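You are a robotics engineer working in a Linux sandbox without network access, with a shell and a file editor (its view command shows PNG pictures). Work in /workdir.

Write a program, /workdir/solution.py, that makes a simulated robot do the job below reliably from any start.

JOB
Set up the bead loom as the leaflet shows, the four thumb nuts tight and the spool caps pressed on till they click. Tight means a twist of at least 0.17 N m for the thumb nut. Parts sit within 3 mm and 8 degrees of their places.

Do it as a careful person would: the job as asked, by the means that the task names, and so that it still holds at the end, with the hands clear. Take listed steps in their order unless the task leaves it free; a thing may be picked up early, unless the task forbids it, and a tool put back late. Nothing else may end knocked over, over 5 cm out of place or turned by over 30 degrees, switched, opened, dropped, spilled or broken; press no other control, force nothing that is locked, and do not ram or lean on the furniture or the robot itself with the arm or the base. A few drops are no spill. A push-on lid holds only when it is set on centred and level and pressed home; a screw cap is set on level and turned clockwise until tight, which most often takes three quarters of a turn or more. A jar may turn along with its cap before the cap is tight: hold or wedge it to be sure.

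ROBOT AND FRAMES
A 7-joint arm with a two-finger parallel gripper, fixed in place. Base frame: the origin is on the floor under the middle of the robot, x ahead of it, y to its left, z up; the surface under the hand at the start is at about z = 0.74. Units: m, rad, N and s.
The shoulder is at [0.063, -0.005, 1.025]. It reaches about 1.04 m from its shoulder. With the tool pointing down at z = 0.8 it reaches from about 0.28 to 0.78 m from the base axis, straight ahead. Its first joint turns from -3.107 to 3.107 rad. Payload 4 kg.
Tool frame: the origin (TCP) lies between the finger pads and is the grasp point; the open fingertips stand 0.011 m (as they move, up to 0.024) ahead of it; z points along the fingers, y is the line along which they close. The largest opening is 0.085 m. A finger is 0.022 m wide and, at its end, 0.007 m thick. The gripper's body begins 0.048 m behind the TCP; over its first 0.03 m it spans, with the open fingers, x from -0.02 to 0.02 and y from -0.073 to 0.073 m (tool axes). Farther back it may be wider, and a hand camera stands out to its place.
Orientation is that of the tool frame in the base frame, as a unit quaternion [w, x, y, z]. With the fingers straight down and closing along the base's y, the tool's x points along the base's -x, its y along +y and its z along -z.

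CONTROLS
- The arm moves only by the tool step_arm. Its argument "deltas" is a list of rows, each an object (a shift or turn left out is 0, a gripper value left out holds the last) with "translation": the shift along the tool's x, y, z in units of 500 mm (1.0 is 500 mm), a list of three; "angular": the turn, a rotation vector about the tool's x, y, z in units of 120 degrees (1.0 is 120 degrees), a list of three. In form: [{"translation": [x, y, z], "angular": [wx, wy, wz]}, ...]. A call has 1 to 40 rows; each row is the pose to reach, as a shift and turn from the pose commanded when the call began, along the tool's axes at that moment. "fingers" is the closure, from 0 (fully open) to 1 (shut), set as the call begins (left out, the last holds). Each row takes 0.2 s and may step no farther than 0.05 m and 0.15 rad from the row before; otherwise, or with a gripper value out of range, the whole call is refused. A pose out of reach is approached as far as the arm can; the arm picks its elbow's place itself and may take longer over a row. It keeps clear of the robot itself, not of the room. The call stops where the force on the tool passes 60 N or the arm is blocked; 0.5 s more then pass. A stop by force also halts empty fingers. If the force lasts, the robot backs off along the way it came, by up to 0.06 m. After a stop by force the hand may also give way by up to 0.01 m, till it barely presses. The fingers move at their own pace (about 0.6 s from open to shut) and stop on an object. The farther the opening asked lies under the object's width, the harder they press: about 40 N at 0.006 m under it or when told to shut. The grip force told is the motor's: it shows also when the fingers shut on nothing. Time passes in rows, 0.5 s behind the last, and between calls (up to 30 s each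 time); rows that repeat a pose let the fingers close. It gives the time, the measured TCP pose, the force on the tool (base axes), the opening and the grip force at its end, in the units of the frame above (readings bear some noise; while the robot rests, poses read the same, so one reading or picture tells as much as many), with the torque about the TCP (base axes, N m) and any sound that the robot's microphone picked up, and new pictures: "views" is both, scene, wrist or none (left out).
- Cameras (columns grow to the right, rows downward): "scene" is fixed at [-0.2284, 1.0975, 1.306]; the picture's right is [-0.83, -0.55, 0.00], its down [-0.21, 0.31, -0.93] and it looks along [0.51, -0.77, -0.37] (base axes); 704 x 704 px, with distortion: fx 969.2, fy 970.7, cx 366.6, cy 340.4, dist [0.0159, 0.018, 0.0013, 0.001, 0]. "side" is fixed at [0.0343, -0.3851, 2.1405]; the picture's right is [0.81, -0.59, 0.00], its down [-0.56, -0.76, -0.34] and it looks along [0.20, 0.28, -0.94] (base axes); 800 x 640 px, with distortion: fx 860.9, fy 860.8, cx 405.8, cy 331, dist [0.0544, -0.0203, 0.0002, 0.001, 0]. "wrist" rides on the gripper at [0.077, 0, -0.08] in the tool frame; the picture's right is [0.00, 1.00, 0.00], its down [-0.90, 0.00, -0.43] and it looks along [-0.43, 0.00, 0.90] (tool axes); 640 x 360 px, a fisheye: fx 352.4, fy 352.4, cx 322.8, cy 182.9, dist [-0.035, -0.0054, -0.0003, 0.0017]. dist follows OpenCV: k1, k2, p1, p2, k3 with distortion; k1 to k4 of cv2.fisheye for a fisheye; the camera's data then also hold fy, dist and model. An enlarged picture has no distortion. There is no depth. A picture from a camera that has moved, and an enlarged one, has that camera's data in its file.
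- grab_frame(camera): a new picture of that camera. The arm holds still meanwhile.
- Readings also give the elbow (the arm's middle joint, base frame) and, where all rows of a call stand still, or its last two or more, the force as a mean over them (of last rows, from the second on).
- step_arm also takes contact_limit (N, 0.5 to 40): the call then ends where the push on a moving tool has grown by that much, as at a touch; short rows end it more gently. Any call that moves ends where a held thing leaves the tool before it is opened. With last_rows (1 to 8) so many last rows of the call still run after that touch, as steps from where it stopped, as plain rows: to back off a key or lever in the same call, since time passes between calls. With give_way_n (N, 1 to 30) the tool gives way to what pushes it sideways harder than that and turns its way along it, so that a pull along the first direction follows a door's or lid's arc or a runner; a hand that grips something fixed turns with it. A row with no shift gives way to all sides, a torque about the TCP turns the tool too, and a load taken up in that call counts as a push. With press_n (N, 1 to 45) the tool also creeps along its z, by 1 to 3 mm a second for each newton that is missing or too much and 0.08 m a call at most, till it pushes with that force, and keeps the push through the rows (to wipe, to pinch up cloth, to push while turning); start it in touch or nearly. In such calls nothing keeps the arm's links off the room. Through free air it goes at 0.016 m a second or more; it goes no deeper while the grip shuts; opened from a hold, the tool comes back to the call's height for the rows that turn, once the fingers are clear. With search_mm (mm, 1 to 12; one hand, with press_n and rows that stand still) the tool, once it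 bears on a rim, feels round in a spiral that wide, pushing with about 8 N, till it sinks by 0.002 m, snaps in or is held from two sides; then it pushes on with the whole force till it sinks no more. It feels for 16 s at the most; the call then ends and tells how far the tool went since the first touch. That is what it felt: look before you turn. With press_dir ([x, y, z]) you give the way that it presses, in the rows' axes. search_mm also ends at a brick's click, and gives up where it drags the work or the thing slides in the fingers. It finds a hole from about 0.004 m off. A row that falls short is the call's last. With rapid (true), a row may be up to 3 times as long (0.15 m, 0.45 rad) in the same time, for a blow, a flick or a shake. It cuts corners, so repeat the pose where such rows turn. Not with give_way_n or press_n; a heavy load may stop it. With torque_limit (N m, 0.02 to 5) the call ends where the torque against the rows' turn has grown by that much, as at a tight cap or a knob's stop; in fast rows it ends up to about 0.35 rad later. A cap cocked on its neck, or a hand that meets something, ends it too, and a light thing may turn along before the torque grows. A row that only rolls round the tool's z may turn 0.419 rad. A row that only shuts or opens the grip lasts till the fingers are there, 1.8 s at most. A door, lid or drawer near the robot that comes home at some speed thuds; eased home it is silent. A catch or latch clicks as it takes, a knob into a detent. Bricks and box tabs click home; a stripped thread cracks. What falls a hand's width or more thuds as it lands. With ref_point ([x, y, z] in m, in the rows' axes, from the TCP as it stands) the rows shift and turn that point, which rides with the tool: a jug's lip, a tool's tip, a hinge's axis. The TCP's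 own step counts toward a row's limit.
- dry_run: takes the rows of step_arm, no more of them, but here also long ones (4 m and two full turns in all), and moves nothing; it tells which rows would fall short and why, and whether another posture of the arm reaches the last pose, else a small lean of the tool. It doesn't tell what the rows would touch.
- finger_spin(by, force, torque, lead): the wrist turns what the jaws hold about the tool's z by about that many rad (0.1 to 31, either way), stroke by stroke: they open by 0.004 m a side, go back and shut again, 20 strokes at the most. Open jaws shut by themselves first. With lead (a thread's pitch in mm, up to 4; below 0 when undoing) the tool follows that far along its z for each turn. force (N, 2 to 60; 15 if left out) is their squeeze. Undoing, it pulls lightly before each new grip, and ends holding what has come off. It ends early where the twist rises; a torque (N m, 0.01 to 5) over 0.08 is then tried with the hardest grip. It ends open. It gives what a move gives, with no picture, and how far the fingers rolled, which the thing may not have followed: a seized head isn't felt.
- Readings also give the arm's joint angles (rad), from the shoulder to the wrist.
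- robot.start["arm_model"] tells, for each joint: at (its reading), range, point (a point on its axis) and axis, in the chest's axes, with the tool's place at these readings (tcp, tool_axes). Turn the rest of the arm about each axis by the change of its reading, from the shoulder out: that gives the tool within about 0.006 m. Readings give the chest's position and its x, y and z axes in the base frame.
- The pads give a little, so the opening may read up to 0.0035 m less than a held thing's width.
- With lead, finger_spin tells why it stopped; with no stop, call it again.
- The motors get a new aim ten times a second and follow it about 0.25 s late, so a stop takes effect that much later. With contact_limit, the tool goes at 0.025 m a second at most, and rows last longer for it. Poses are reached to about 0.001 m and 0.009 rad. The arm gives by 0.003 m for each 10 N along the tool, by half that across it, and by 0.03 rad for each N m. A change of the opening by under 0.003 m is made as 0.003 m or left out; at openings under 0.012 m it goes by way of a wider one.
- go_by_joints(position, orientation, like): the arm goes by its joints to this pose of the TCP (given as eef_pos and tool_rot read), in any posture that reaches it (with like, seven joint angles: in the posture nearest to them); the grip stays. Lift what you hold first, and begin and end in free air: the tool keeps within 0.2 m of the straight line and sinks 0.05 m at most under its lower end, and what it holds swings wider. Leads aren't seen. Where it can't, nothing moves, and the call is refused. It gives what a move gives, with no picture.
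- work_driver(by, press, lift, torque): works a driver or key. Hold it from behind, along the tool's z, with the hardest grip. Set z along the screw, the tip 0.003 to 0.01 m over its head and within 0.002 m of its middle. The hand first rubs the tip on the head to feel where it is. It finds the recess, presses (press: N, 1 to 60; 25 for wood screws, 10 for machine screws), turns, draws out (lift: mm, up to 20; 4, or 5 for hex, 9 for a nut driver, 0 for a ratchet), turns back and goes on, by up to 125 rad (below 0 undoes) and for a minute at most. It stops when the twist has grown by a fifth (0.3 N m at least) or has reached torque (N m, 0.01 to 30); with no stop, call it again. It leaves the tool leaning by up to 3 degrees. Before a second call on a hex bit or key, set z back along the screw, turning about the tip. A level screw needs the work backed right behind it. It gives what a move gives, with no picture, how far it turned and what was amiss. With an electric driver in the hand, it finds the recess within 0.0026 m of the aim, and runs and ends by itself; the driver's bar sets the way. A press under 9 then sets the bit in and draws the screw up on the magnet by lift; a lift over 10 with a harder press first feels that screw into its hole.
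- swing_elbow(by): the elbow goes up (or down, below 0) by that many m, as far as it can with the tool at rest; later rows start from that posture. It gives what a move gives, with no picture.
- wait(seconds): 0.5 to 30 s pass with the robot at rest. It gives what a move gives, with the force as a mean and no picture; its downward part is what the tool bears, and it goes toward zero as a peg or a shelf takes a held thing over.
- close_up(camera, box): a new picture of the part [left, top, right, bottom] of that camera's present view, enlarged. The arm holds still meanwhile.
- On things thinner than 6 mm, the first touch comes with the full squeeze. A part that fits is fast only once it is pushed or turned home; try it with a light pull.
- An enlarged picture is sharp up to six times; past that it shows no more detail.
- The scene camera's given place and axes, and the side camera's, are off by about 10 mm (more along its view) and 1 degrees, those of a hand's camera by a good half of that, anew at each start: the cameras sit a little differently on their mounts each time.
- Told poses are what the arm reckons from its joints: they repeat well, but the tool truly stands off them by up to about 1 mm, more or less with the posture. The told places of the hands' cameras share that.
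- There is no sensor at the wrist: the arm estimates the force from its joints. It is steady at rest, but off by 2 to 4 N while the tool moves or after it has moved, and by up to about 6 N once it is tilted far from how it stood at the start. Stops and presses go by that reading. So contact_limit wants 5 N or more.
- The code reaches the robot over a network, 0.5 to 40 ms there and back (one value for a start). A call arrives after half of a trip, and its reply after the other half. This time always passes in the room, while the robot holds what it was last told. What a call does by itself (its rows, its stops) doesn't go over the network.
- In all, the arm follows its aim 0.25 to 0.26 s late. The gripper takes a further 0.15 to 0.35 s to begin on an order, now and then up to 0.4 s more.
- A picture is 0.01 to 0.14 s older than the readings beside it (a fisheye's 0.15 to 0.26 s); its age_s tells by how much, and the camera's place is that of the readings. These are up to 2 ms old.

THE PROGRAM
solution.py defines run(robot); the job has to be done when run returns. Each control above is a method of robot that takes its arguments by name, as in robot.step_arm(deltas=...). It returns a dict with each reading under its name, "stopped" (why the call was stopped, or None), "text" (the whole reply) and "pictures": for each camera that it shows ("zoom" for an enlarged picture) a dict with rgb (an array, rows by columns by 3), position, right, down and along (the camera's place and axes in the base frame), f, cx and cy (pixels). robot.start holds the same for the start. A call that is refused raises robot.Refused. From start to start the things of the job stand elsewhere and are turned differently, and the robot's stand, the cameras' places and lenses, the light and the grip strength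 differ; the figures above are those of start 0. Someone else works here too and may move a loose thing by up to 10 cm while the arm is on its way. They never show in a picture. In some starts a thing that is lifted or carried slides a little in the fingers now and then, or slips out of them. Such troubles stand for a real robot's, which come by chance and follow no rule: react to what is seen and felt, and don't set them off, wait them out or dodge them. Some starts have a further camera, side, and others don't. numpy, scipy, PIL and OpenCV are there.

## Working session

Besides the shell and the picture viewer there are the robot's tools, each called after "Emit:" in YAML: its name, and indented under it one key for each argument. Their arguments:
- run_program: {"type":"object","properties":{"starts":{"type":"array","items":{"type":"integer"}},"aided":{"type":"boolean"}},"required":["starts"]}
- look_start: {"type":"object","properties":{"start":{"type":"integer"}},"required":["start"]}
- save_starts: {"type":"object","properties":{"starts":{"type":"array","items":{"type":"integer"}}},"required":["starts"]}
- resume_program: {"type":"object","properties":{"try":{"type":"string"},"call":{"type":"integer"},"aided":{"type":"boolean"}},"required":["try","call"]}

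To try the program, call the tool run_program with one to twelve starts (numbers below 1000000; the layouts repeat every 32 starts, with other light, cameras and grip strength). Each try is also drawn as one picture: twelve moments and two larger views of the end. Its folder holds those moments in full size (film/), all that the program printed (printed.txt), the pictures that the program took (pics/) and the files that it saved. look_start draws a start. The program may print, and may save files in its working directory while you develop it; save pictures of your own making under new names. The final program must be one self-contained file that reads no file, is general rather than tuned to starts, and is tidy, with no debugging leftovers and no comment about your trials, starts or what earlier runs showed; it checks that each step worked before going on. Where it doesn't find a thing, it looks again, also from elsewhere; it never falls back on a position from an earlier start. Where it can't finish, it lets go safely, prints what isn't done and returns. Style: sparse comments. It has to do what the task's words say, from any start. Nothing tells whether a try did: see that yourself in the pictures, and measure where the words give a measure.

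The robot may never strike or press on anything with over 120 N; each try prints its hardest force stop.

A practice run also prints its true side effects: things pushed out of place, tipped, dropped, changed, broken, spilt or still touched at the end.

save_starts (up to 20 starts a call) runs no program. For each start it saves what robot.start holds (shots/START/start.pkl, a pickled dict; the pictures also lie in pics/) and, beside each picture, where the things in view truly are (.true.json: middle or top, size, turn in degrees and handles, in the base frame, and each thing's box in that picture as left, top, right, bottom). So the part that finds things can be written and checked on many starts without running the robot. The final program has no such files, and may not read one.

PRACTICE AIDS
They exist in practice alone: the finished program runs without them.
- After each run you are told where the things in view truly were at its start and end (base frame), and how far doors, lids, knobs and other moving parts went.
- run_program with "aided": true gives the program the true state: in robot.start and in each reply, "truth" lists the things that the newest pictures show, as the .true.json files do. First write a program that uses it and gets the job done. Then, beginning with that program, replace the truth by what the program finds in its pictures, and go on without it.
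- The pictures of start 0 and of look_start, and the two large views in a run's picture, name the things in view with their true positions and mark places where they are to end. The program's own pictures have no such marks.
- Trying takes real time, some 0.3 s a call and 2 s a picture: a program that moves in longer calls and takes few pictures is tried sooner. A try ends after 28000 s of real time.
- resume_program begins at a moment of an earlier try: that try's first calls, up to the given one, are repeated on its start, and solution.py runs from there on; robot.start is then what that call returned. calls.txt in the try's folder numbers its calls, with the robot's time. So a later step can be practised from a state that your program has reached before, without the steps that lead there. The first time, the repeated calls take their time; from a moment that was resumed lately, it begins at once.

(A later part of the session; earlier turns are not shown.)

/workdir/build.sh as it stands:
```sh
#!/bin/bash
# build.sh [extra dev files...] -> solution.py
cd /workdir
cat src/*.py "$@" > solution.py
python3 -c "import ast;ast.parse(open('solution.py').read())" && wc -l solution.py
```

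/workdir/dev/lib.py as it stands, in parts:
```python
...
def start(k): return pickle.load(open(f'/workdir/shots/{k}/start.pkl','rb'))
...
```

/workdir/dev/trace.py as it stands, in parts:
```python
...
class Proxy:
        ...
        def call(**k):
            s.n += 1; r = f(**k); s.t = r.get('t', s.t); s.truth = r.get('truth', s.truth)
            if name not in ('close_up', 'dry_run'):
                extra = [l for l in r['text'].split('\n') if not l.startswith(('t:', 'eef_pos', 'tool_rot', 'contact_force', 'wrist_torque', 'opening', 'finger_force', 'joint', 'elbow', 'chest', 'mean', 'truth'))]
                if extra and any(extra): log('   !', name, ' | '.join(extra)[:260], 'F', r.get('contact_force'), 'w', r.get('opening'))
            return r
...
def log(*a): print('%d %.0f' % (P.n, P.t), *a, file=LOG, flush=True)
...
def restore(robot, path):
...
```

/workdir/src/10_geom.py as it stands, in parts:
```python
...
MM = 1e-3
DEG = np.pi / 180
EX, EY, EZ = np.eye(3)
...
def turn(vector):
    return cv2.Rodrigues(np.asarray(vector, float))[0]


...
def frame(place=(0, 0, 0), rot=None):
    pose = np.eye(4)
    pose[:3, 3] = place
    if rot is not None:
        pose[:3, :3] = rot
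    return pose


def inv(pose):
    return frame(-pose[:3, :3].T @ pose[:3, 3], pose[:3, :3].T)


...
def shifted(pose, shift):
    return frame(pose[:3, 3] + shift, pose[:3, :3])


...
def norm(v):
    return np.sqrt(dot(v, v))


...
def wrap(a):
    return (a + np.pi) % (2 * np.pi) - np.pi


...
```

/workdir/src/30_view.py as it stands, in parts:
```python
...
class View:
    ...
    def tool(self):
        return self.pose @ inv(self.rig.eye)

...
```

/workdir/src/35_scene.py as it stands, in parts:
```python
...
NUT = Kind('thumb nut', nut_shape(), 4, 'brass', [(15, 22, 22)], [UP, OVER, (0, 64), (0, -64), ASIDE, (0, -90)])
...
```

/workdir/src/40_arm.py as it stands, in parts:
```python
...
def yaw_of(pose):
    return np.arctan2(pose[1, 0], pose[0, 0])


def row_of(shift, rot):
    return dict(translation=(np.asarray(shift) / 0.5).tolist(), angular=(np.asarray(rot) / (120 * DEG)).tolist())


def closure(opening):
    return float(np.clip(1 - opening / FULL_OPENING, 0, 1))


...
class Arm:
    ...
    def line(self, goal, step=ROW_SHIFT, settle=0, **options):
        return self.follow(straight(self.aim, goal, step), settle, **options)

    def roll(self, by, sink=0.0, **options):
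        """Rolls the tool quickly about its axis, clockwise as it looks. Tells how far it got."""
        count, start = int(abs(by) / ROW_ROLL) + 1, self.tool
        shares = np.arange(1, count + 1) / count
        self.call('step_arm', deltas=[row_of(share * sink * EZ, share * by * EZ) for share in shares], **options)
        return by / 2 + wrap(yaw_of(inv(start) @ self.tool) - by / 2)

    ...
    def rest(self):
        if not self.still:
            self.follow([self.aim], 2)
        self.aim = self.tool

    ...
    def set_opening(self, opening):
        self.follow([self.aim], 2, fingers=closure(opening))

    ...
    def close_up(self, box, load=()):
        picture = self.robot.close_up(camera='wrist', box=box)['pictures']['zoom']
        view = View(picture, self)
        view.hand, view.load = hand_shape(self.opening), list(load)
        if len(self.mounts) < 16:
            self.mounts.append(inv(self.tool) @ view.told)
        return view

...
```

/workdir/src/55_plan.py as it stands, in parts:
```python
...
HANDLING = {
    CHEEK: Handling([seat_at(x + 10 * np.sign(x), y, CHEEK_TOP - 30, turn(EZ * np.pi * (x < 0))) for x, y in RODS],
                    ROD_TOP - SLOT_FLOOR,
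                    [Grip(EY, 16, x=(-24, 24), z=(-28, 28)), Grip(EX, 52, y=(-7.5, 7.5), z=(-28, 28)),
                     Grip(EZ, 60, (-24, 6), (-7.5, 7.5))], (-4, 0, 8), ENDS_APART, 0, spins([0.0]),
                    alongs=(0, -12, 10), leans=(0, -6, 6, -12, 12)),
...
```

```bash
cd /workdir && cat $(ls -d runs/*/ | tail -1)log.txt | cut -c1-200
```

```text
1 800 [0.5007 0.104  0.8611]
3 802    ! grab_frame taken F None w None
3 802 open tool 98.4 T 0.03 F [0.5, -0.1, -3.1] (-115.0, 0.839)
6 805    ! grab_frame taken F None w None
6 805 shut tool 98.4 T 0.02 F [0.8, -0.2, -3.1] (-115.0, 0.839)
7 806 roll 1.21 of 1.20 z 861.0 q (0.6 -0.1 0.2) F [-3.1 -1.6 -0.4] T 0.0 39.4
9 808    ! grab_frame taken F None w None
9 808 1.2 tool 29.1 T -0.03 F [-2.9, -1.6, -0.8] (176.0, 0.839)
12 810    ! grab_frame taken F None w None
12 810 slow tool 26.6 T -0.09 F [-3.2, -2.5, -1.6] (174.0, 0.839)
15 813    ! grab_frame taken F None w None
15 813 slow tool 23.5 T -0.05 F [-1.8, -1.7, -1.4] (171.0, 0.839)
18 815    ! grab_frame taken F None w None
18 815 slow tool 20.7 T -0.08 F [-4.2, -1.1, -2.4] (168.0, 0.839)
21 818    ! grab_frame taken F None w None
21 818 slow tool 17.9 T 0.08 F [-2.7, -1.2, -1.6] (165.0, 0.839)
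24 821    ! grab_frame taken F None w None
24 821 slow tool 15.4 T -0.03 F [-3.1, -2.4, -1.0] (163.0, 0.839)
27 823    ! grab_frame taken F None w None
27 823 slow tool 12.5 T -0.02 F [-2.9, -1.6, -1.3] (160.0, 0.839)
30 826    ! grab_frame taken F None w None
30 826 slow tool 9.8 T -0.08 F [-1.3, 1.5, -1.4] (158.0, 0.839)
33 828    ! grab_frame taken F None w None
33 828 slow tool 7.2 T 0.06 F [-1.8, 1.5, -2.2] (156.0, 0.839)
36 831    ! grab_frame taken F None w None
36 831 slow tool 4.4 T 0.13 F [-3.0, 1.9, -1.9] (154.0, 0.839)
39 834    ! grab_frame taken F None w None
39 834 slow tool 1.4 T 0.07 F [-1.8, 1.6, -1.9] (153.0, 0.839)
42 836    ! grab_frame taken F None w None
42 836 slow tool -1.1 T -0.04 F [-2.9, 1.4, -2.4] (152.0, 0.839)
45 839    ! grab_frame taken F None w None
45 839 slow tool -4.2 T 0.22 F [-1.4, 1.2, -2.1] (152.0, 0.839)
48 842    ! grab_frame taken F None w None
48 842 slow tool -7.3 T -0.08 F [-0.8, 2.7, -2.7] (152.0, 0.839)
51 844    ! grab_frame taken F None w None
51 844 slow tool -10.0 T 0.2 F [-2.7, 2.3, -1.5] (151.0, 0.839)
54 847    ! grab_frame taken F None w None
54 847 slow tool -12.7 T 0.18 F [-1.1, 3.3, -1.5] (151.0, 0.839)
57 850    ! grab_frame taken F None w None
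57 850 slow tool -15.7 T 0.08 F [0.0, 3.4, -2.4] (151.0, 0.839)
60 853    ! grab_frame taken F None w None
60 853 open tool -16.0 T -0.12 F [0.1, -0.5, -3.4] (151.0, 0.839)
60 853 cpu 0
```

```bash
cd /workdir
grep -h "finger_spin" runs/0*/log.txt | cut -c1-330 | sort -k5 | uniq -f4 | head -30
```

```text
105 657    ! finger_spin fingers rolled: 0.017 | strokes: 2 | stopped: the twist at the wrist rose to the torque asked for F [-0.3, 0.4, -1.1] w 0.0376
4 758    ! finger_spin fingers rolled: 0.768 | strokes: 2 | stopped: the grip shut on nothing F [0.3, -0.3, -0.3] w 0.0
23 422    ! finger_spin fingers rolled: 6.283 | strokes: 3 F [-0.2, 1.8, 1.9] w 0.038
32 525    ! finger_spin fingers rolled: 6.283 | strokes: 4 F [-0.1, 1.1, -1.4] w 0.0376
26 457    ! finger_spin fingers rolled: 6.283 | strokes: 4 F [-0.2, 0.1, -0.6] w 0.0376
1 593    ! finger_spin fingers rolled: 6.283 | strokes: 4 F [-0.4, -0.1, 1.6] w 0.038
35 559    ! finger_spin fingers rolled: 6.283 | strokes: 4 F [0.2, 0.8, 1.1] w 0.0376
29 491    ! finger_spin fingers rolled: 6.283 | strokes: 4 F [0.9, 0.3, 0.9] w 0.0376
2 659    ! finger_spin fingers rolled: 6.283 | strokes: 8 F [-0.4, 0.8, -0.6] w 0.0376
3 730    ! finger_spin fingers rolled: 6.283 | strokes: 9 F [-0.5, 0.6, 0.8] w 0.0376
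```

```bash
cd /workdir && cat > /tmp/x.py <<'E'
def experiment(robot):
    job = restore(robot, '/workdir/runs/022_start0/state0527.pkl'); arm = job.arm
    def yaw():
        r = robot.grab_frame(camera='wrist')
        t = [t for t in r['truth'] if 'nut' in t['name']]
        t = min(t, key=lambda t: norm(np.array(t['centre'][:2]) - [.5007, .1047]))
        b = [t for t in r['truth'] if 'bed' in t['name']]
        return t['yaw'], t['centre'], b and b[0]['yaw']
    arm.rest(); start = arm.tool
    r = arm.call('finger_spin', by=1.0, lead=1, torque=0.18, force=60); log('spin', r['stopped'], yaw())
    arm.rest(); arm.line(start, settle=1)
    r = arm.call('finger_spin', by=1.5, lead=1, torque=0.18, force=60); log('spin', r['stopped'], yaw())
    for k in range(10):
        arm.set_opening(0.036); arm.rest(); arm.line(start, settle=1)
        arm.set_opening(0.0); got = arm.roll(3.0); arm.set_opening(0.036); arm.roll(-got); log('pass', yaw())
    arm.rest(); arm.line(start, settle=1)
    r = arm.call('finger_spin', by=1.5, lead=1, torque=0.18, force=60); log('spin', r['stopped'], yaw())
    print(r['text'][:900])
E
./build.sh dev/trace.py /tmp/x.py
```

```text
2142 solution.py
```

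Emit:
resume_program:
  try: "022_start0"
  call: 527
  aided: true

```text
start 0: the program ran to its end; ended at 934 s after 81 calls; force stops 0; side effects: none; picture: runs/024_start0/film.png
truly, at the start (base frame, m): loom bed middle [0.518, -0.02, 0.791], turned 75.0 degrees; loom cheek middle [0.643, 0.345, 0.748], turned -93.0 degrees; loom cheek middle [0.565, 0.335, 0.779], turned 90.0 degrees; loom cheek middle [0.548, 0.438, 0.749], turned 163.0 degrees; loom cheek middle [0.57, 0.214, 0.779], turned -51.0 degrees; warp roller middle [0.447, 0.29, 0.76], turned -180.0 degrees; spring bridge middle [0.565, -0.335, 0.757], turned -180.0 degrees; black thread spool middle [0.37, -0.403, 0.765], turned -62.0 degrees; teal seed bead tin middle [0.323, 0.194, 0.76], turned 142.0 degrees; warp roller middle [0.393, 0.29, 0.76], turned -180.0 degrees; spring bridge middle [0.511, -0.335, 0.757], turned -180.0 degrees; white thread spool middle [0.314, -0.476, 0.753], turned 178.0 degrees; red seed bead tin middle [0.321, 0.383, 0.76], turned -150.0 degrees; thumb nut middle [0.44, -0.274, 0.757], turned -18.0 degrees; thumb nut middle [0.492, -0.247, 0.757], turned -89.0 degrees; thumb nut middle [0.454, -0.362, 0.757], turned 90.0 degrees
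truly, at the end (base frame, m): loom bed middle [0.537, -0.008, 0.791], turned 65.0 degrees; loom cheek middle [0.53, -0.142, 0.789], turned -115.0 degrees; loom cheek middle [0.545, 0.127, 0.789], turned 65.0 degrees; loom cheek middle [0.635, 0.085, 0.789], turned 65.0 degrees; loom cheek middle [0.439, -0.099, 0.789], turned -115.0 degrees; warp roller middle [0.595, 0.116, 0.807], turned 65.0 degrees; spring bridge middle [0.586, 0.096, 0.827], turned -115.0 degrees; black thread spool middle [0.37, -0.403, 0.765], turned -62.0 degrees; teal seed bead tin middle [0.323, 0.194, 0.76], turned 142.0 degrees; warp roller middle [0.48, -0.132, 0.807], turned 65.0 degrees; spring bridge middle [0.489, -0.112, 0.827], turned -115.0 degrees; white thread spool middle [0.314, -0.476, 0.753], turned 178.0 degrees; red seed bead tin middle [0.321, 0.383, 0.76], turned -150.0 degrees; thumb nut middle [0.44, -0.274, 0.757], turned -18.0 degrees; thumb nut middle [0.492, -0.247, 0.757], turned -89.0 degrees; thumb nut middle [0.54, 0.118, 0.839], turned 120.0 degrees
t: 933.7
eef_pos: [0.5006, 0.1033, 0.8609]
tool_rot: [0.001, 0.652, 0.758, -0.001]
contact_force: [-0.9, -1.2, -1.6]
mean force: [-0.87, -1.22, -1.61]
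wrist_torque: [0.27, -0.09, -0.12]
opening: 0.0
finger_force: 32.5
joint angles: [-0.295, 0.724, -0.841, 1.738, 0.641, 0.977, 0.923]
elbow: [0.3211, -0.0873, 1.3429]
chest position: [-0.0001, -0.0, 1.0249]
chest axes: [[1.0, 0.0, 0.0], [0.0, 1.0, 0.0], [0.0, 0.0, 1.0]]
fingers rolled: 0.0
strokes: 0
stopped: the jaws are shut, and hold nothing
```

```bash
cd /workdir && grep -v grab_frame $(ls -d runs/*/ | tail -1)log.txt | cut -c1-300
```

```text
2 806    ! finger_spin fingers rolled: 0.995 | strokes: 1 F [1.5, -1.6, -2.8] w 0.0376
3 806 spin None (-172.0, [0.5, 0.105, 0.839], 75.0)
6 824    ! finger_spin fingers rolled: 0.663 | strokes: 2 | stopped: the twist at the wrist rose to the torque asked for F [-0.9, -0.8, -1.8] w 0.0376
7 824 spin the twist at the wrist rose to the torque asked for (141.0, [0.5, 0.105, 0.839], 75.0)
11 831 roll 2.99 of 3.00 z 862.3 q (1.0 1.4 -0.6) F [-2.1 -0.5 -1. ] T -0.06 39.5
14 835 pass (134.0, [0.501, 0.105, 0.839], 75.0)
18 842 roll 2.99 of 3.00 z 862.5 q (1.0 1.4 -0.6) F [-1.4  1.2 -0.1] T 0.07 39.6
21 846 pass (133.0, [0.501, 0.105, 0.839], 74.0)
25 852 roll 2.99 of 3.00 z 862.6 q (1.0 1.4 -0.6) F [-1.1  1.4 -2.2] T -0.04 39.2
28 856 pass (133.0, [0.501, 0.105, 0.839], 75.0)
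32 862 roll 3.00 of 3.00 z 862.2 q (1.0 1.4 -0.6) F [-2.   0.6 -1.6] T 0.07 39.5
35 866 pass (132.0, [0.501, 0.105, 0.839], 75.0)
39 872 roll 2.99 of 3.00 z 862.4 q (1.0 1.4 -0.6) F [-0.5  0.9  0.6] T 0.12 40.1
42 876 pass (132.0, [0.5, 0.105, 0.839], 75.0)
46 883 roll 2.99 of 3.00 z 862.4 q (1.0 1.4 -0.6) F [-2.2  0.  -1.2] T 0.13 39.8
49 887 pass (131.0, [0.501, 0.105, 0.839], 75.0)
53 893 roll 2.99 of 3.00 z 862.4 q (1.0 1.4 -0.6) F [-1.8  0.  -1.5] T -0.04 39.8
56 897 pass (130.0, [0.501, 0.105, 0.839], 75.0)
60 903 roll 3.00 of 3.00 z 862.8 q (1.0 1.4 -0.6) F [-3.1  0.   0.3] T 0.05 39.7
63 907 pass (130.0, [0.501, 0.105, 0.839], 75.0)
67 914 roll 2.99 of 3.00 z 862.6 q (1.0 1.4 -0.6) F [-1.1  4.1 -4.5] T -0.17 29.6
70 918 pass (120.0, [0.54, 0.118, 0.839], 65.0)
74 925 roll 3.00 of 3.00 z 858.1 q (1.0 1.4 -0.6) F [-1.  -1.4 -3.9] T -0.11 28.3
77 929 pass (120.0, [0.54, 0.118, 0.839], 65.0)
80 934    ! finger_spin fingers rolled: 0.0 | strokes: 0 | stopped: the jaws are shut, and hold nothing F [-0.9, -1.2, -1.6] w 0.0
81 934 spin the jaws are shut, and hold nothing (120.0, [0.54, 0.118, 0.839], 65.0)
81 934 cpu 0
```

```bash
cd /workdir && ls runs/022_start28/*.pkl | sed -n 12,18p; grep "inspect thumb.*SEAT" runs/022_start28/log.txt; cat > /tmp/x.py <<'E'
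def experiment(robot):
    job = restore(robot, '/workdir/runs/022_start28/state0400.pkl'); arm = job.arm
    def yaw():
        r = robot.grab_frame(camera='wrist')
        t = [t for t in r['truth'] if 'nut' in t['name']]
        t = min(t, key=lambda t: norm(np.array(t['centre'][:2]) - arm.tool[:2, 3]))
        b = [t for t in r['truth'] if 'bed' in t['name']]
        return t['yaw'], t['centre'], b and b[0]['yaw']
    def torque():
        return arm.call('step_arm', deltas=[{}] * 3)['wrist_torque'][2]
    def measure(tag):
        a = torque(); arm.call('step_arm', deltas=[{}] * 3, fingers=closure(0.034)); b = torque()
        log(tag, 'tool %.1f' % (yaw_of(arm.tool) / DEG), 'T %.2f' % (a - b), yaw())
        arm.call('step_arm', deltas=[{}] * 3, fingers=1.0)
    arm.rest(); start = arm.tool
    log(yaw())
    arm.set_opening(0.0)
    arm.roll(1.0, 0.2 * MM); measure('1.0')
    for k in range(16):
        arm.call('step_arm', deltas=[row_of([0, 0, 0], EZ * a) for a in (0.035, 0.07)]); measure('slow')
    for k in range(8):
        arm.set_opening(0.036); arm.rest(); arm.line(start, settle=1)
        arm.set_opening(0.0); got = arm.roll(2.5); measure('pass')
        arm.call('step_arm', deltas=[row_of([0, 0, 0], EZ * a) for a in (0.035, 0.07, .1, .14)]); measure('slow')
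E
./build.sh dev/trace.py /tmp/x.py
```

```text
runs/022_start28/state0400.pkl
runs/022_start28/state0406.pkl
runs/022_start28/state0407.pkl
runs/022_start28/state0438.pkl
runs/022_start28/state0519.pkl
runs/022_start28/state0550.pkl
runs/022_start28/state0721.pkl
326 459 inspect thumb nut (321.4 90.0 844.4) tilt 0 moved (0.5 0.3 0.1) sup 0.82 SEAT (-0.2 0.2 5.3) True
438 649 inspect thumb nut (547.5 -18.9 843.9) tilt 1 moved (0.3 0.5 0.0) sup 0.86 SEAT (0.2 0.1 5.4) True
550 836 inspect thumb nut (551.8 81.4 843.3) tilt 0 moved (0.1 0.4 -0.6) sup 0.87 SEAT (0.2 0.2 5.4) True
752 1135 inspect thumb nut (317.8 -8.8 843.4) tilt 1 moved (-0.2 0.3 -1.2) sup 0.78 SEAT (-0.1 -0.2 5.7) True
2148 solution.py
```

Emit:
resume_program:
  try: "022_start28"
  call: 400
  aided: true

```text
start 28: the program ran to its end; ended at 888 s after 232 calls; force stops 0; side effects: loom nut is still touched; picture: runs/025_start28/film.png
truly, at the start (base frame, m): loom bed middle [0.433, 0.035, 0.791], turned 178.0 degrees; loom cheek middle [0.374, 0.445, 0.779], turned -7.0 degrees; loom cheek middle [0.595, 0.185, 0.77], turned 36.0 degrees; loom cheek middle [0.52, 0.398, 0.779], turned 131.0 degrees; loom cheek middle [0.635, 0.277, 0.77], turned -172.0 degrees; warp roller middle [0.447, 0.353, 0.76], turned -179.0 degrees; spring bridge middle [0.583, -0.338, 0.757], turned 37.0 degrees; black thread spool middle [0.305, -0.321, 0.765], turned 169.0 degrees; teal seed bead tin middle [0.289, 0.291, 0.757], turned -30.0 degrees; warp roller middle [0.393, 0.352, 0.76], turned -179.0 degrees; spring bridge middle [0.511, -0.285, 0.757], turned -180.0 degrees; white thread spool middle [0.348, -0.197, 0.765], turned -179.0 degrees; red seed bead tin middle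 [0.374, 0.242, 0.757], turned -95.0 degrees; thumb nut middle [0.499, -0.13, 0.748], turned 75.0 degrees; thumb nut middle [0.472, -0.245, 0.757], turned -162.0 degrees; thumb nut middle [0.454, -0.312, 0.757], turned 90.0 degrees
truly, at the end (base frame, m): loom bed middle [0.433, 0.036, 0.791], turned 178.0 degrees; loom cheek middle [0.56, 0.081, 0.789], turned -2.0 degrees; loom cheek middle [0.556, -0.019, 0.789], turned -2.0 degrees; loom cheek middle [0.306, -0.008, 0.789], turned 178.0 degrees; loom cheek middle [0.31, 0.092, 0.789], turned 178.0 degrees; warp roller middle [0.296, 0.042, 0.807], turned 178.0 degrees; spring bridge middle [0.548, 0.032, 0.827], turned 178.0 degrees; black thread spool middle [0.305, -0.321, 0.765], turned 169.0 degrees; teal seed bead tin middle [0.289, 0.291, 0.757], turned -30.0 degrees; warp roller middle [0.57, 0.03, 0.807], turned 178.0 degrees; spring bridge middle [0.318, 0.042, 0.827], turned -2.0 degrees; white thread spool middle [0.348, -0.197, 0.765], turned -179.0 degrees; red seed bead tin middle [0.374, 0.242, 0.757], turned -95.0 degrees; thumb nut middle [0.499, -0.13, 0.748], turned 75.0 degrees; thumb nut middle [0.32, 0.091, 0.839], turned -117.0 degrees; thumb nut middle [0.454, -0.312, 0.757], turned 90.0 degrees
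```

```bash
cd /workdir && grep -v "grab_frame\| roll " $(ls -d runs/*/ | tail -1)log.txt | cut -c1-300
```

```text
2 596 (-7.0, [0.321, 0.09, 0.839], 178.0)
8 602 1.0 tool 44.7 T 0.01 (-61.0, [0.321, 0.09, 0.839], 178.0)
14 609 slow tool 40.7 T -0.07 (-65.0, [0.321, 0.091, 0.839], 178.0)
20 615 slow tool 36.5 T 0.05 (-69.0, [0.321, 0.09, 0.839], 178.0)
26 622 slow tool 32.6 T -0.03 (-72.0, [0.321, 0.09, 0.839], 178.0)
32 628 slow tool 28.5 T 0.04 (-76.0, [0.321, 0.09, 0.839], 178.0)
38 634 slow tool 24.5 T 0.02 (-80.0, [0.321, 0.09, 0.839], 178.0)
44 641 slow tool 20.8 T 0.00 (-84.0, [0.321, 0.09, 0.839], 178.0)
50 647 slow tool 16.4 T 0.04 (-88.0, [0.321, 0.09, 0.839], 178.0)
56 653 slow tool 12.7 T -0.01 (-91.0, [0.321, 0.09, 0.839], 178.0)
62 660 slow tool 8.4 T -0.01 (-95.0, [0.321, 0.089, 0.839], 178.0)
68 666 slow tool 4.4 T -0.04 (-99.0, [0.321, 0.089, 0.839], 178.0)
74 672 slow tool 0.6 T -0.03 (-103.0, [0.321, 0.089, 0.839], 178.0)
80 678 slow tool -3.4 T -0.08 (-106.0, [0.321, 0.089, 0.839], 178.0)
86 685 slow tool -7.5 T -0.08 (-109.0, [0.321, 0.089, 0.839], 178.0)
92 691 slow tool -11.8 T 0.03 (-111.0, [0.321, 0.089, 0.839], 178.0)
98 697 slow tool -15.5 T 0.13 (-112.0, [0.321, 0.089, 0.839], 178.0)
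104 704 slow tool -19.6 T -0.01 (-113.0, [0.321, 0.089, 0.839], 178.0)
113 718 pass tool -41.1 T 0.03 (-114.0, [0.321, 0.09, 0.839], 178.0)
119 725 slow tool -49.3 T 0.04 (-115.0, [0.321, 0.09, 0.839], 178.0)
129 741 pass tool -41.5 T 0.06 (-115.0, [0.32, 0.09, 0.839], 178.0)
135 748 slow tool -49.2 T 0.02 (-115.0, [0.32, 0.09, 0.839], 178.0)
145 764 pass tool -41.8 T 0.15 (-115.0, [0.32, 0.09, 0.839], 178.0)
151 771 slow tool -49.2 T 0.12 (-115.0, [0.32, 0.09, 0.839], 178.0)
161 788 pass tool -41.9 T 0.12 (-116.0, [0.32, 0.091, 0.839], 178.0)
167 795 slow tool -49.5 T 0.12 (-116.0, [0.32, 0.091, 0.839], 178.0)
177 811 pass tool -41.4 T 0.00 (-116.0, [0.32, 0.091, 0.839], 178.0)
183 818 slow tool -49.3 T 0.07 (-116.0, [0.32, 0.091, 0.839], 178.0)
193 834 pass tool -41.9 T 0.12 (-116.0, [0.32, 0.091, 0.839], 178.0)
199 841 slow tool -49.3 T -0.03 (-117.0, [0.32, 0.091, 0.839], 178.0)
209 857 pass tool -41.7 T -0.03 (-117.0, [0.32, 0.091, 0.839], 178.0)
215 864 slow tool -49.4 T 0.17 (-117.0, [0.32, 0.091, 0.839], 178.0)
225 880 pass tool -41.6 T 0.06 (-117.0, [0.32, 0.091, 0.839], 178.0)
231 887 slow tool -49.3 T 0.05 (-117.0, [0.32, 0.091, 0.839], 178.0)
232 888 cpu 1
```

```bash
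cd /workdir
for r in 018 019 020 021; do d=$(ls -d runs/${r}_*); echo "=== $d"; awk '/^def experiment/{n++} n>=2' $d/solution.py | cut -c1-220; grep -v "grab_frame" $d/log.txt | cut -c1-170 | tail -32; done
```

```text
=== runs/018_start0
runs/018_start1
runs/018_start2
runs/018_start28
runs/018_start3
runs/018_start4
def experiment(robot):
    r = robot.step_arm(deltas=[{}] * 8, fingers=1.0)
    print(r['finger_force'], r['opening'], [robot.wait(seconds=.5)['finger_force'] for _ in range(3)])
runs/018_start4/log.txt:4 6 cpu 0
=== runs/019_start28
def experiment(robot):
    def yaw():
        robot.close_up(camera='wrist', box=[250, 120, 400, 270])
        return [t['yaw'] % 360 for t in (robot.truth or []) if 'nut' in t['name'] and t['centre'][2] > .8][0]
    def step(roll=0, z=0, n=1, **o):
        return robot.step_arm(deltas=[dict(angular=[0, 0, roll * k / n / (120 * DEG)], translation=[0, 0, z * k / n / .5]) for k in range(1, n + 1)], **o)
    step(-1.0, n=3)
    for rep in range(4):
        step(fingers=1.0); step(-1.5, n=8); log('loosened', yaw()); step(fingers=closure(.036)); step(fingers=1.0); T = []
        for k in range(26):
            r = step(.08); T.append((yaw(), r['wrist_torque'][2]))
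        log('ramp', T)
        step(fingers=closure(.036)); step(-.58, n=2)
    step(-1.5, n=4); T = [step(.08)['wrist_torque'][2] for k in range(26)]; log('free', T)
4 553 loosened 182.0
58 577 ramp [(182.0, 0.19), (182.0, 0.1), (182.0, 0.05), (182.0, 0.13), (182.0, 0.22), (182.0, 0.09), (182.0, 0.03), (182.0, -0.08), (182.0, 0.1), (182.0, 0.13), (182.0, 
63 583 loosened 182.0
117 609 ramp [(182.0, 0.16), (182.0, -0.06), (182.0, 0.06), (182.0, 0.04), (182.0, 0.03), (182.0, -0.06), (182.0, -0.02), (182.0, -0.01), (182.0, 0.07), (182.0, 0.07), (1
122 614 loosened 182.0
176 641 ramp [(182.0, 0.1), (182.0, 0.0), (182.0, 0.01), (182.0, 0.16), (182.0, 0.23), (182.0, 0.08), (182.0, 0.13), (181.0, 0.09), (181.0, 0.06), (181.0, 0.04), (181.0, 
181 647 loosened 182.0
235 670 ramp [(182.0, 0.17), (182.0, 0.11), (182.0, 0.08), (182.0, 0.22), (182.0, 0.23), (181.0, 0.09), (181.0, 0.14), (181.0, -0.02), (181.0, 0.02), (181.0, 0.07), (181.
264 694 free [0.11, 0.02, 0.06, -0.03, -0.1, -0.09, -0.11, -0.09, 0.01, 0.01, 0.07, -0.04, -0.01, 0.06, 0.05, -0.12, -0.17, 0.07, 0.02, -0.11, -0.06, -0.13, -0.03, 0.0, -
264 694 cpu 2
=== runs/020_start28
def experiment(robot):
    def yaw():
        robot.close_up(camera='wrist', box=[250, 120, 400, 270])
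        return [t['yaw'] % 360 for t in (robot.truth or []) if 'nut' in t['name'] and t['centre'][2] > .8][0]
    def step(roll=0, z=0, n=1, **o):
        return robot.step_arm(deltas=[dict(angular=[0, 0, roll * k / n / (120 * DEG)], translation=[0, 0, z * k / n / .5]) for k in range(1, n + 1)], **o)
    step(-2.0, z=.0003, n=6)
    for f in (closure(.0235), closure(.0235), closure(.022), closure(.0205), 1.0, 1.0):
        T = [step(.08)['wrist_torque'][2] for k in range(20)]; log('free', T, '%.3f' % np.mean(T)); step(-1.6, n=5)
        r = step(fingers=f); T = []; log('grip', r['finger_force'], r['opening'], r['contact_force'])
        for k in range(20):
            r = step(.08); T.append((yaw(), r['wrist_torque'][2]))
        log('ramp', T, '%.3f' % np.mean(T, 0)[1], r['finger_force'])
        step(fingers=closure(.036)); step(-1.6, n=5)
21 543 free [-0.06, -0.05, -0.16, -0.04, -0.06, -0.03, -0.13, -0.09, -0.06, -0.1, -0.05, 0.02, -0.01, 0.01, -0.07, -0.12, -0.1, -0.1, -0.02, -0.08] -0.065
23 546 grip 17.3 0.0248 [-1.3, 2.2, 0.9]
63 563 ramp [(308.0, 0.0), (303.0, -0.03), (298.0, -0.05), (294.0, 0.03), (289.0, 0.13), (285.0, -0.04), (280.0, -0.02), (275.0, -0.01), (271.0, 0.0), (266.0, 0.02), (261
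85 582 free [-0.05, -0.02, -0.04, -0.11, 0.0, 0.0, -0.06, 0.05, 0.03, -0.06, -0.17, -0.1, -0.05, -0.13, -0.03, -0.08, -0.12, -0.14, -0.03, -0.09] -0.060
87 584 grip 18.2 0.0248 [-3.1, 3.1, 0.5]
127 602 ramp [(215.0, 0.02), (211.0, -0.04), (206.0, 0.02), (204.0, -0.03), (204.0, -0.05), (204.0, 0.08), (204.0, 0.01), (204.0, 0.06), (204.0, 0.11), (203.0, 0.1), (203
149 620 free [-0.01, 0.0, -0.01, -0.05, 0.01, -0.02, 0.02, -0.05, -0.1, -0.05, -0.13, -0.03, -0.1, 0.02, -0.1, -0.07, -0.12, -0.13, -0.11, 0.01] -0.051
151 623 grip 18.2 0.0248 [-0.6, 1.4, 1.4]
191 639 ramp [(203.0, 0.04), (203.0, -0.05), (203.0, 0.06), (203.0, 0.2), (200.0, 0.03), (199.0, 0.02), (199.0, 0.0), (199.0, -0.1), (199.0, -0.05), (199.0, -0.01), (199.
213 658 free [0.01, -0.04, -0.07, -0.08, -0.07, -0.14, -0.04, -0.01, -0.1, -0.07, -0.04, 0.03, 0.04, 0.08, 0.01, -0.08, 0.04, -0.08, -0.08, -0.13] -0.041
215 661 grip 17.8 0.0248 [-1.4, 2.5, -0.2]
255 677 ramp [(199.0, 0.1), (199.0, 0.14), (199.0, 0.06), (199.0, 0.1), (199.0, 0.14), (198.0, 0.11), (198.0, 0.05), (198.0, 0.07), (198.0, -0.06), (198.0, 0.09), (198.0,
277 695 free [0.0, 0.0, 0.1, -0.04, -0.04, 0.04, 0.06, -0.1, -0.1, 0.04, 0.01, -0.15, -0.08, -0.16, -0.03, -0.03, -0.06, -0.07, 0.02, -0.02] -0.031
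279 698 grip 23.1 0.0248 [-2.5, 1.2, 1.7]
319 715 ramp [(198.0, 0.07), (198.0, 0.17), (198.0, -0.04), (198.0, 0.09), (198.0, 0.18), (198.0, 0.09), (198.0, 0.2), (198.0, 0.11), (198.0, 0.06), (198.0, 0.16), (198.0
341 733 free [-0.01, 0.06, -0.09, -0.05, -0.06, -0.09, -0.06, -0.06, -0.06, 0.0, 0.03, -0.1, -0.15, 0.02, -0.11, -0.07, -0.03, -0.12, -0.02, 0.0] -0.049
343 736 grip 23.8 0.0244 [-2.1, 2.2, 0.2]
383 753 ramp [(197.0, 0.0), (195.0, 0.03), (193.0, 0.16), (190.0, 0.09), (188.0, 0.08), (187.0, 0.05), (187.0, 0.2), (187.0, 0.13), (187.0, 0.08), (187.0, 0.13), (187.0, 
385 757 cpu 3
=== runs/021_start28
def experiment(robot):
    def yaw():
        robot.close_up(camera='wrist', box=[250, 120, 400, 270])
        return [(t['yaw'] % 360, t['centre']) for t in (robot.truth or []) if 'nut' in t['name'] and t['centre'][2] > .8][0]
    def step(roll=0, z=0, n=1, x=0, y=0, **o):
        return robot.step_arm(deltas=[dict(angular=[0, 0, roll * k / n / (120 * DEG)], translation=[x * k / n / .5, y * k / n / .5, z * k / n / .5]) for k in range(1, n + 1)], **o)
    def show(name, r): log(name, yaw(), r['finger_force'], r['opening'], r['contact_force'], r['wrist_torque'][2], r['eef_pos'])
    OPEN = closure(.036)
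    step(-2.5, n=7)
    for name, n in (('fast', 7), ('fast', 7), ('fast', 7), ('mid', 18), ('mid', 18), ('slow', 40)):
        step(fingers=1.0); show(name, step(2.5, n=n)); step(fingers=OPEN); step(-2.5, n=7)
    for z in (.002, -.002, -.004):
        step(z=z); step(fingers=1.0); show('z %s' % z, step(2.5, n=7)); step(fingers=OPEN); step(-2.5, n=7); step(z=-z)
    for k in range(2):
        show('closing', step(2.5, n=7, fingers=1.0)); step(fingers=OPEN); step(-2.5, n=7)
    for w, f in ((.012, 20), (.012, 32), (.012, 45), (0, 45)):
        step(z=-.013); step(fingers=closure(w)); step(z=.004)
        r = robot.step_arm(deltas=[{}] * 10, press_n=f); show('pressed', r)
        show('top %s %s' % (w, f), step(1.5, n=12, press_n=f)); 
        z = robot.wait(seconds=.5)['eef_pos'][2]; step(z=-.02); step(-1.5, n=4, fingers=OPEN); z = robot.wait(seconds=.5)['eef_pos'][2]; step(z=z - .8595)
4 556 fast (164.0, [0.32, 0.089, 0.839]) 24.3 0.0248 [-1.8, 1.7, -0.5] -0.03 [0.3205, 0.0896, 0.8585]
9 564 fast (155.0, [0.32, 0.089, 0.839]) 23.9 0.0248 [-1.2, 1.1, 0.5] -0.05 [0.3203, 0.0898, 0.8584]
14 571 fast (148.0, [0.319, 0.089, 0.839]) 23.9 0.0244 [-2.8, 1.2, -2.7] 0.0 [0.3202, 0.0894, 0.8587]
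19 583 mid (140.0, [0.32, 0.09, 0.839]) 23.6 0.0248 [0.4, 0.1, -1.2] -0.13 [0.3206, 0.0895, 0.8583]
24 593 mid (134.0, [0.32, 0.09, 0.839]) 23.6 0.0248 [-1.1, 0.2, -1.3] -0.06 [0.3207, 0.0894, 0.8585]
29 608 slow (133.0, [0.319, 0.091, 0.839]) 23.4 0.0248 [0.9, 1.4, -2.8] 0.08 [0.3207, 0.0897, 0.8583]
35 617 z 0.002 (122.0, [0.319, 0.09, 0.839]) 23.6 0.0248 [-2.2, -1.8, -0.8] -0.02 [0.3197, 0.0898, 0.8578]
42 625 z -0.002 (122.0, [0.319, 0.09, 0.839]) 24.3 0.0248 [-1.8, -1.1, 0.3] -0.02 [0.3198, 0.0899, 0.8612]
49 634 z -0.004 (122.0, [0.319, 0.09, 0.839]) 23.9 0.0248 [-2.7, -3.1, -0.1] -0.04 [0.3196, 0.0895, 0.8634]
54 642 closing (119.0, [0.319, 0.091, 0.839]) 23.6 0.0248 [-1.4, 0.4, -1.7] -0.29 [0.3204, 0.0899, 0.8583]
58 648 closing (117.0, [0.319, 0.09, 0.839]) 24.3 0.0248 [-0.3, -0.4, 1.0] 0.0 [0.3204, 0.0898, 0.8589]
65 657 pressed (117.0, [0.319, 0.09, 0.839]) 0.9 0.0125 [-2.2, -2.9, 22.0] -0.12 [0.3212, 0.0895, 0.8709]
67 660 top 0.012 20 (117.0, [0.319, 0.091, 0.839]) 0.2 0.0119 [-5.1, 3.5, 19.8] 0.02 [0.3196, 0.0906, 0.8709]
77 670 pressed (117.0, [0.319, 0.091, 0.839]) 1.1 0.0125 [-2.9, -3.0, 31.6] -0.13 [0.3211, 0.09, 0.8711]
79 673 top 0.012 32 (117.0, [0.319, 0.091, 0.839]) 0.8 0.0125 [-6.2, 0.6, 32.8] 0.12 [0.3209, 0.0922, 0.8709]
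89 684 pressed (117.0, [0.319, 0.091, 0.839]) 6.1 0.0096 [-5.6, -5.5, 46.6] 0.04 [0.3204, 0.0897, 0.8712]
90 685    ! step_arm stopped in row 3: the held thing left the tool; the commanded pose is now the measured one F [2.8, 0.5, 1.5] w 0.0125
91 685 top 0.012 45 (117.0, [0.319, 0.091, 0.839]) 0.1 0.0125 [2.8, 0.5, 1.5] 0.0 [0.3197, 0.0908, 0.8712]
101 696 pressed (117.0, [0.319, 0.091, 0.839]) 14.4 0.0 [-4.9, -4.6, 43.2] 0.04 [0.3201, 0.0904, 0.8708]
103 699 top 0 45 (117.0, [0.319, 0.091, 0.839]) 13.7 0.0 [-3.8, -2.9, 44.6] 0.21 [0.3196, 0.0922, 0.8708]
108 704 cpu 1awk: warning: command line argument `runs/018_start0' is a directory: skipped
awk: warning: command line argument `runs/018_start1' is a directory: skipped
awk: warning: command line argument `runs/018_start2' is a directory: skipped
awk: warning: command line argument `runs/018_start28' is a directory: skipped
awk: warning: command line argument `runs/018_start3' is a directory: skipped
grep: runs/018_start0: Is a directory
grep: runs/018_start1: Is a directory
grep: runs/018_start2: Is a directory
grep: runs/018_start28: Is a directory
grep: runs/018_start3: Is a directory
```

```bash
cd /workdir && grep "ramp\|grip" runs/020_start28/log.txt | sed 's/\.0,/,/g; s/[()]//g' | cut -c1-420; grep free runs/020_start28/log.txt | awk '{print $NF}' | tr '\n' ' '; grep "ramp" runs/019_start28/log.txt | python3 -c "
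import sys,numpy as np
for l in sys.stdin: print(np.mean(eval(l[l.index('['):]),0))"; grep "free" runs/019_start28/log.txt | python3 -c "
import sys,numpy as np
for l in sys.stdin: print(np.mean(eval(l[l.index('['):]),0))"; grep -v "^.*! grab" runs/016_start28/log.txt | tail -22 | cut -c1-200; awk '/^def experiment/{n++} n>=2' runs/017_start28/solution.py | cut -c1-220;  cut -c1-220 runs/017_start28/log.txt | tail -30
```

```text
23 546 grip 17.3 0.0248 [-1.3, 2.2, 0.9]
63 563 ramp [308, 0.0, 303, -0.03, 298, -0.05, 294, 0.03, 289, 0.13, 285, -0.04, 280, -0.02, 275, -0.01, 271, 0.0, 266, 0.02, 261, -0.08, 257, 0.04, 252, 0.0, 247, -0.01, 243, 0.01, 238, -0.08, 233, -0.02, 229, -0.08, 224, 0.02, 220, -0.04] -0.011 23.2
87 584 grip 18.2 0.0248 [-3.1, 3.1, 0.5]
127 602 ramp [215, 0.02, 211, -0.04, 206, 0.02, 204, -0.03, 204, -0.05, 204, 0.08, 204, 0.01, 204, 0.06, 204, 0.11, 203, 0.1, 203, -0.01, 203, -0.01, 203, -0.02, 203, 0.14, 203, 0.06, 203, -0.09, 203, 0.01, 203, 0.03, 203, 0.0, 203, 0.03] 0.021 23.2
151 623 grip 18.2 0.0248 [-0.6, 1.4, 1.4]
191 639 ramp [203, 0.04, 203, -0.05, 203, 0.06, 203, 0.2, 200, 0.03, 199, 0.02, 199, 0.0, 199, -0.1, 199, -0.05, 199, -0.01, 199, 0.0, 199, 0.01, 199, -0.08, 199, 0.03, 199, 0.07, 199, 0.03, 199, 0.01, 199, -0.06, 199, 0.01, 199, 0.09] 0.013 18.3
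215 661 grip 17.8 0.0248 [-1.4, 2.5, -0.2]
255 677 ramp [199, 0.1, 199, 0.14, 199, 0.06, 199, 0.1, 199, 0.14, 198, 0.11, 198, 0.05, 198, 0.07, 198, -0.06, 198, 0.09, 198, 0.09, 198, 0.02, 198, 0.0, 198, 0.07, 198, 0.2, 198, 0.11, 198, -0.02, 198, 0.0, 198, 0.14, 198, 0.21] 0.081 18.0
279 698 grip 23.1 0.0248 [-2.5, 1.2, 1.7]
319 715 ramp [198, 0.07, 198, 0.17, 198, -0.04, 198, 0.09, 198, 0.18, 198, 0.09, 198, 0.2, 198, 0.11, 198, 0.06, 198, 0.16, 198, 0.18, 198, 0.09, 197, 0.11, 197, 0.04, 197, 0.01, 197, 0.09, 197, 0.09, 197, -0.02, 197, -0.06, 197, 0.03] 0.083 24.0
343 736 grip 23.8 0.0244 [-2.1, 2.2, 0.2]
383 753 ramp [197, 0.0, 195, 0.03, 193, 0.16, 190, 0.09, 188, 0.08, 187, 0.05, 187, 0.2, 187, 0.13, 187, 0.08, 187, 0.13, 187, 0.03, 187, 0.13, 187, 0.17, 187, 0.1, 187, 0.12, 186, 0.02, 185, 0.06, 185, 0.12, 185, 0.07, 185, 0.01] 0.089 24.0
-0.065 -0.060 -0.051 -0.041 -0.031 -0.049 [1.81961538e+02 6.73076923e-02]
[1.81846154e+02 5.07692308e-02]
[1.81269231e+02 6.69230769e-02]
[1.81192308e+02 8.76923077e-02]
-0.02769230769230769
67 514 grip q (7.9 2.6 5.6 23.3 -2.4 5.9 -12.2) T [0.02, 0.32, -0.18] F [1.5, -0.9, 0.1] p [0.3209, 0.0898, 0.8606] w 0.0363 0.0
68 514 twist 0.07 [([0.32, 0.09, 0.84], 125.0, 0)]
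69 517 roll -3.00 q (-6.1 6.8 -13.7 22.9 8.9 9.2 4.8) T [-0.15, 0.22, -0.1] F [1.0, 0.4, 2.1] p [0.3208, 0.0892, 0.86] w 0.0363 0.0
70 518 back q (-6.2 6.8 -13.7 22.9 8.9 9.2 4.9) T [-0.15, 0.3, -0.08] F [1.6, 0.2, 2.3] p [0.3201, 0.09, 0.86] w 0.0363 0.0
71 520 grip q (-6.1 6.8 -13.7 22.8 8.8 9.3 4.9) T [-0.05, 0.22, -0.16] F [1.3, 0.1, 1.8] p [0.3201, 0.0902, 0.86] w 0.0248 23.6
72 525 roll 3.00 q (7.7 2.7 5.4 23.2 -2.6 6.0 -11.9) T [-0.08, -0.15, -0.1] F [-0.2, -0.4, -3.6] p [0.3214, 0.0899, 0.8591] w 0.0248 23.6
73 527 grip q (7.7 2.7 5.5 23.2 -2.5 6.1 -12.0) T [-0.33, -0.01, -0.15] F [-0.5, 1.3, -0.9] p [0.3212, 0.0901, 0.8602] w 0.0363 0.0
74 527 twist 0.05 [([0.32, 0.09, 0.839], -47.0, 0)]
75 530 roll -3.00 q (-6.1 6.9 -13.7 22.8 8.8 9.2 5.0) T [-0.45, 0.08, -0.01] F [-0.4, 2.7, -0.6] p [0.3207, 0.0904, 0.8601] w 0.0363 0.0
76 531 back q (-6.1 6.8 -13.7 22.9 8.9 9.2 5.0) T [-0.4, -0.05, -0.08] F [-0.9, 2.4, -1.2] p [0.3207, 0.0888, 0.86] w 0.0363 0.0
77 532 grip q (-6.1 6.8 -13.7 22.9 8.9 9.2 5.0) T [-0.4, -0.09, -0.09] F [-1.0, 2.3, -1.1] p [0.3207, 0.0888, 0.86] w 0.0248 23.5
78 535    ! step_arm stopped in row 7: the torque grew by the amount asked; the commanded pose is now the measured one F [0.9, 0.4, 0.5] w 0.0244
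78 535 roll 3.00 q (1.8 2.6 -1.8 23.1 0.8 5.7 -6.7) T [-0.35, 0.3, -0.2] F [0.9, 0.4, 0.5] p [0.3204, 0.0905, 0.8584] w 0.0244 23.8
79 536 grip q (1.8 2.6 -1.8 23.1 0.8 5.7 -6.7) T [-0.27, 0.27, -0.13] F [1.5, 1.4, 0.5] p [0.3204, 0.0905, 0.8585] w 0.0356 0.0
80 536 twist -0.07 [([0.32, 0.09, 0.839], -161.0, 0)]
81 538 roll -2.08 q (-6.3 8.8 -15.6 22.9 10.2 11.3 3.0) T [0.12, 0.07, -0.01] F [0.2, -0.9, 0.3] p [0.3205, 0.0903, 0.8588] w 0.0356 0.2
82 540 back q (-6.2 8.8 -15.6 22.9 10.2 11.3 3.0) T [0.04, -0.1, -0.03] F [-0.9, -0.4, 0.4] p [0.3208, 0.09, 0.8596] w 0.0356 0.0
83 541 grip q (-6.2 8.8 -15.6 22.9 10.2 11.3 3.0) T [0.14, -0.14, -0.06] F [-3.1, -1.2, -0.1] p [0.3199, 0.0899, 0.8595] w 0.0248 23.4
84 547 roll 3.00 q (8.6 2.8 6.4 23.4 -3.0 6.0 -11.4) T [-0.14, 0.15, 0.0] F [0.6, 1.0, -2.1] p [0.3207, 0.0898, 0.8585] w 0.0248 24.0
85 548 grip q (8.6 2.8 6.5 23.4 -2.9 6.0 -11.6) T [-0.13, 0.06, -0.11] F [-0.1, 0.0, 0.4] p [0.3207, 0.0897, 0.8593] w 0.0363 0.0
86 548 twist 0.11 [([0.32, 0.09, 0.839], -178.0, 0)]
86 548 cpu 1
def experiment(robot):
    def truth():
        robot.close_up(camera='wrist', box=[250, 120, 400, 270])
        t = [t for t in (robot.truth or []) if 'nut' in t['name'] and t['centre'][2] > .8]
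        return [(t['centre'], t['yaw'], t['tilt']) for t in t]
    def step(roll=0, z=0, n=1, **o):
        return robot.step_arm(deltas=[dict(angular=[0, 0, roll * k / n / (120 * DEG)], translation=[0, 0, z * k / n / .5]) for k in range(1, n + 1)], **o)
    step(-2.0, n=6)
    for rep in range(2):
        for name, f in (('free', closure(.036)), ('shut', 1.0)):
            r = step(fingers=f); T = []
            for k in range(14): r = step(.1); T.append(r['wrist_torque'][2])
            log(name, T, 'mean %.3f' % np.mean(T[2:]), r['finger_force'], r['eef_pos'], truth())
            log('wait', [robot.wait(seconds=1)['wrist_torque'][2] for _ in range(3)])
            step(fingers=closure(.036)); step(-1.4, n=4)
    step(z=-.002); step(fingers=1.0)
    for k in range(12):
        r = step(z=.001); log('press', r['eef_pos'], r['contact_force'], r['finger_force'], r['opening'])
    log('wait', [robot.wait(seconds=1)['contact_force'][2] for _ in range(3)])
    step(z=-.008); step(fingers=closure(.036))
    r = robot.finger_spin(by=1.5, lead=1.0, torque=.18, force=60); log(r['text'][-200:].replace('\n', ' | '), truth())
17 562 free [-0.12, -0.12, -0.07, -0.06, -0.09, 0.02, 0.0, -0.07, -0.05, -0.07, 0.01, -0.05, -0.06, -0.02] mean -0.043 0.1 [0.3212, 0.09, 0.8594] [([0.32, 0.09, 0.839], -178.0, 0)]
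20 566 wait [-0.03, -0.01, -0.02]
38 580 shut [0.11, -0.02, 0.12, 0.07, 0.15, 0.1, 0.13, 0.22, 0.0, -0.15, 0.05, 0.05, 0.11, -0.09] mean 0.063 24.1 [0.3203, 0.0894, 0.859] [([0.32, 0.089, 0.839], 176.0, 0)]
41 585 wait [-0.15, -0.17, -0.18]
59 600 free [-0.03, -0.02, -0.05, -0.1, 0.05, -0.08, -0.08, -0.12, -0.07, -0.04, -0.04, 0.01, -0.1, -0.03] mean -0.054 0.0 [0.3203, 0.0897, 0.8593] [([0.32, 0.089, 0.839], 176.0, 0)]
62 604 wait [-0.03, -0.03, -0.02]
80 619 shut [0.09, 0.11, -0.03, 0.08, 0.17, -0.01, 0.07, 0.04, 0.0, -0.04, -0.03, 0.07, 0.12, 0.04] mean 0.040 23.9 [0.321, 0.0897, 0.8587] [([0.32, 0.09, 0.839], 174.0, 0)]
83 624 wait [-0.02, -0.09, -0.04]
88 630 press [0.3199, 0.0904, 0.8611] [-2.7, 1.8, 3.8] 24.1 0.0248
89 631 press [0.3199, 0.0904, 0.8611] [-3.1, 1.6, 6.5] 23.5 0.0248
90 631 press [0.3199, 0.0904, 0.8611] [-3.5, 1.4, 9.0] 24.0 0.0248
91 632 press [0.3199, 0.0904, 0.8611] [-3.8, 1.0, 11.8] 23.4 0.0248
92 633 press [0.3199, 0.0905, 0.8608] [-4.2, 1.3, 13.2] 24.0 0.0248
93 634 press [0.3202, 0.0904, 0.86] [-4.9, 1.4, 12.9] 23.6 0.0248
94 634 press [0.3202, 0.0908, 0.8585] [-4.5, 1.3, 12.4] 23.7 0.0244
95 635 press [0.3204, 0.0907, 0.8578] [-4.4, 1.0, 12.8] 23.8 0.0244
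96 636 press [0.3202, 0.0909, 0.857] [-4.2, 1.3, 12.9] 24.4 0.0244
97 636 press [0.3205, 0.091, 0.8554] [-4.2, 1.6, 13.2] 24.0 0.0244
98 637 press [0.3204, 0.091, 0.8551] [-3.1, 2.4, 13.5] 23.7 0.0244
99 638 press [0.3205, 0.0909, 0.8547] [-3.2, 2.3, 16.2] 23.1 0.0244
102 643 wait [15.7, 15.9, 15.8]
105 657    ! finger_spin fingers rolled: 0.017 | strokes: 2 | stopped: the twist at the wrist rose to the torque asked for F [-0.3, 0.4, -1.1] w 0.0376
106 657 .216] | chest position: [-0.0, -0.0, 1.0248] | chest axes: [[1.0, 0.0, 0.0], [0.0, 1.0, 0.0], [0.0, 0.0, 1.0]] | fingers rolled: 0.017 | strokes: 2 | stopped: the twist at the wrist rose to the torque asked for [
106 657 cpu 0
```

```bash
cd /workdir && cat > /tmp/nut.py <<'E'
class NutLab:
    def __init__(s, robot, path):
        s.robot = robot; s.job = restore(robot, path); s.arm = s.job.arm; s.arm.rest(); s.start = s.arm.tool.copy()
        s.start[2, 3] = (s.job.scene.bed @ HANDLING[NUT].seats[0] @ HANDLING[NUT].grasp)[2, 3]
    def yaw(s):
        r = s.robot.close_up(camera='wrist', box=[200, 100, 450, 300])
        t = min([t for t in r['truth'] if 'nut' in t['name']], key=lambda t: norm(np.array(t['centre'][:2]) - s.arm.tool[:2, 3]))
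        return t['yaw'] % 360, t['centre']
    def ready(s, depth, yaw=0.0):
        arm = s.arm
        if arm.opening < .03: arm.set_opening(0.036)
        goal = shifted(s.start, -depth * MM * EZ) @ frame(rot=turn(EZ * yaw))
        back = wrap(yaw_of(inv(arm.tool) @ goal) + 1) - 1
        if abs(back) > .2: arm.roll(back)
        arm.rest(); arm.line(goal, settle=1)
    def spin(s, by, n, **o):
        return s.arm.call('step_arm', deltas=[row_of([0, 0, 0], EZ * by * k / n) for k in range(1, n + 1)], **o)
    def stroke(s, tag, depth, by, n, yaw=0.0, **o):
        s.ready(depth, yaw); s.arm.set_opening(0.0); r = s.spin(by, n, **o)
        log(tag, 'd', depth, 'by', by, n, s.yaw(), 'z %.1f' % (s.arm.tool[2, 3] * 1e3), r['opening'], r['finger_force'], r['contact_force'], r['wrist_torque'][2])
E
cat /tmp/nut.py > /tmp/x.py; cat >> /tmp/x.py <<'E'
def experiment(robot):
    L = NutLab(robot, '/workdir/runs/022_start28/state0400.pkl'); log(L.start[:3, 3], L.yaw())
    L.stroke('run', 0, 1.55, 4)
    for depth in (0, 1.5, 3, 4.5):
        for k in range(4): L.stroke('short', depth, 0.7, 2, yaw=.6 + 0.1 * k)
        for k in range(2): L.stroke('long', depth, 2.5, 7)
    L.ready(0)
E
./build.sh dev/trace.py /tmp/x.py; cp /tmp/nut.py dev/nutlab.py
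```

```text
2151 solution.py
```

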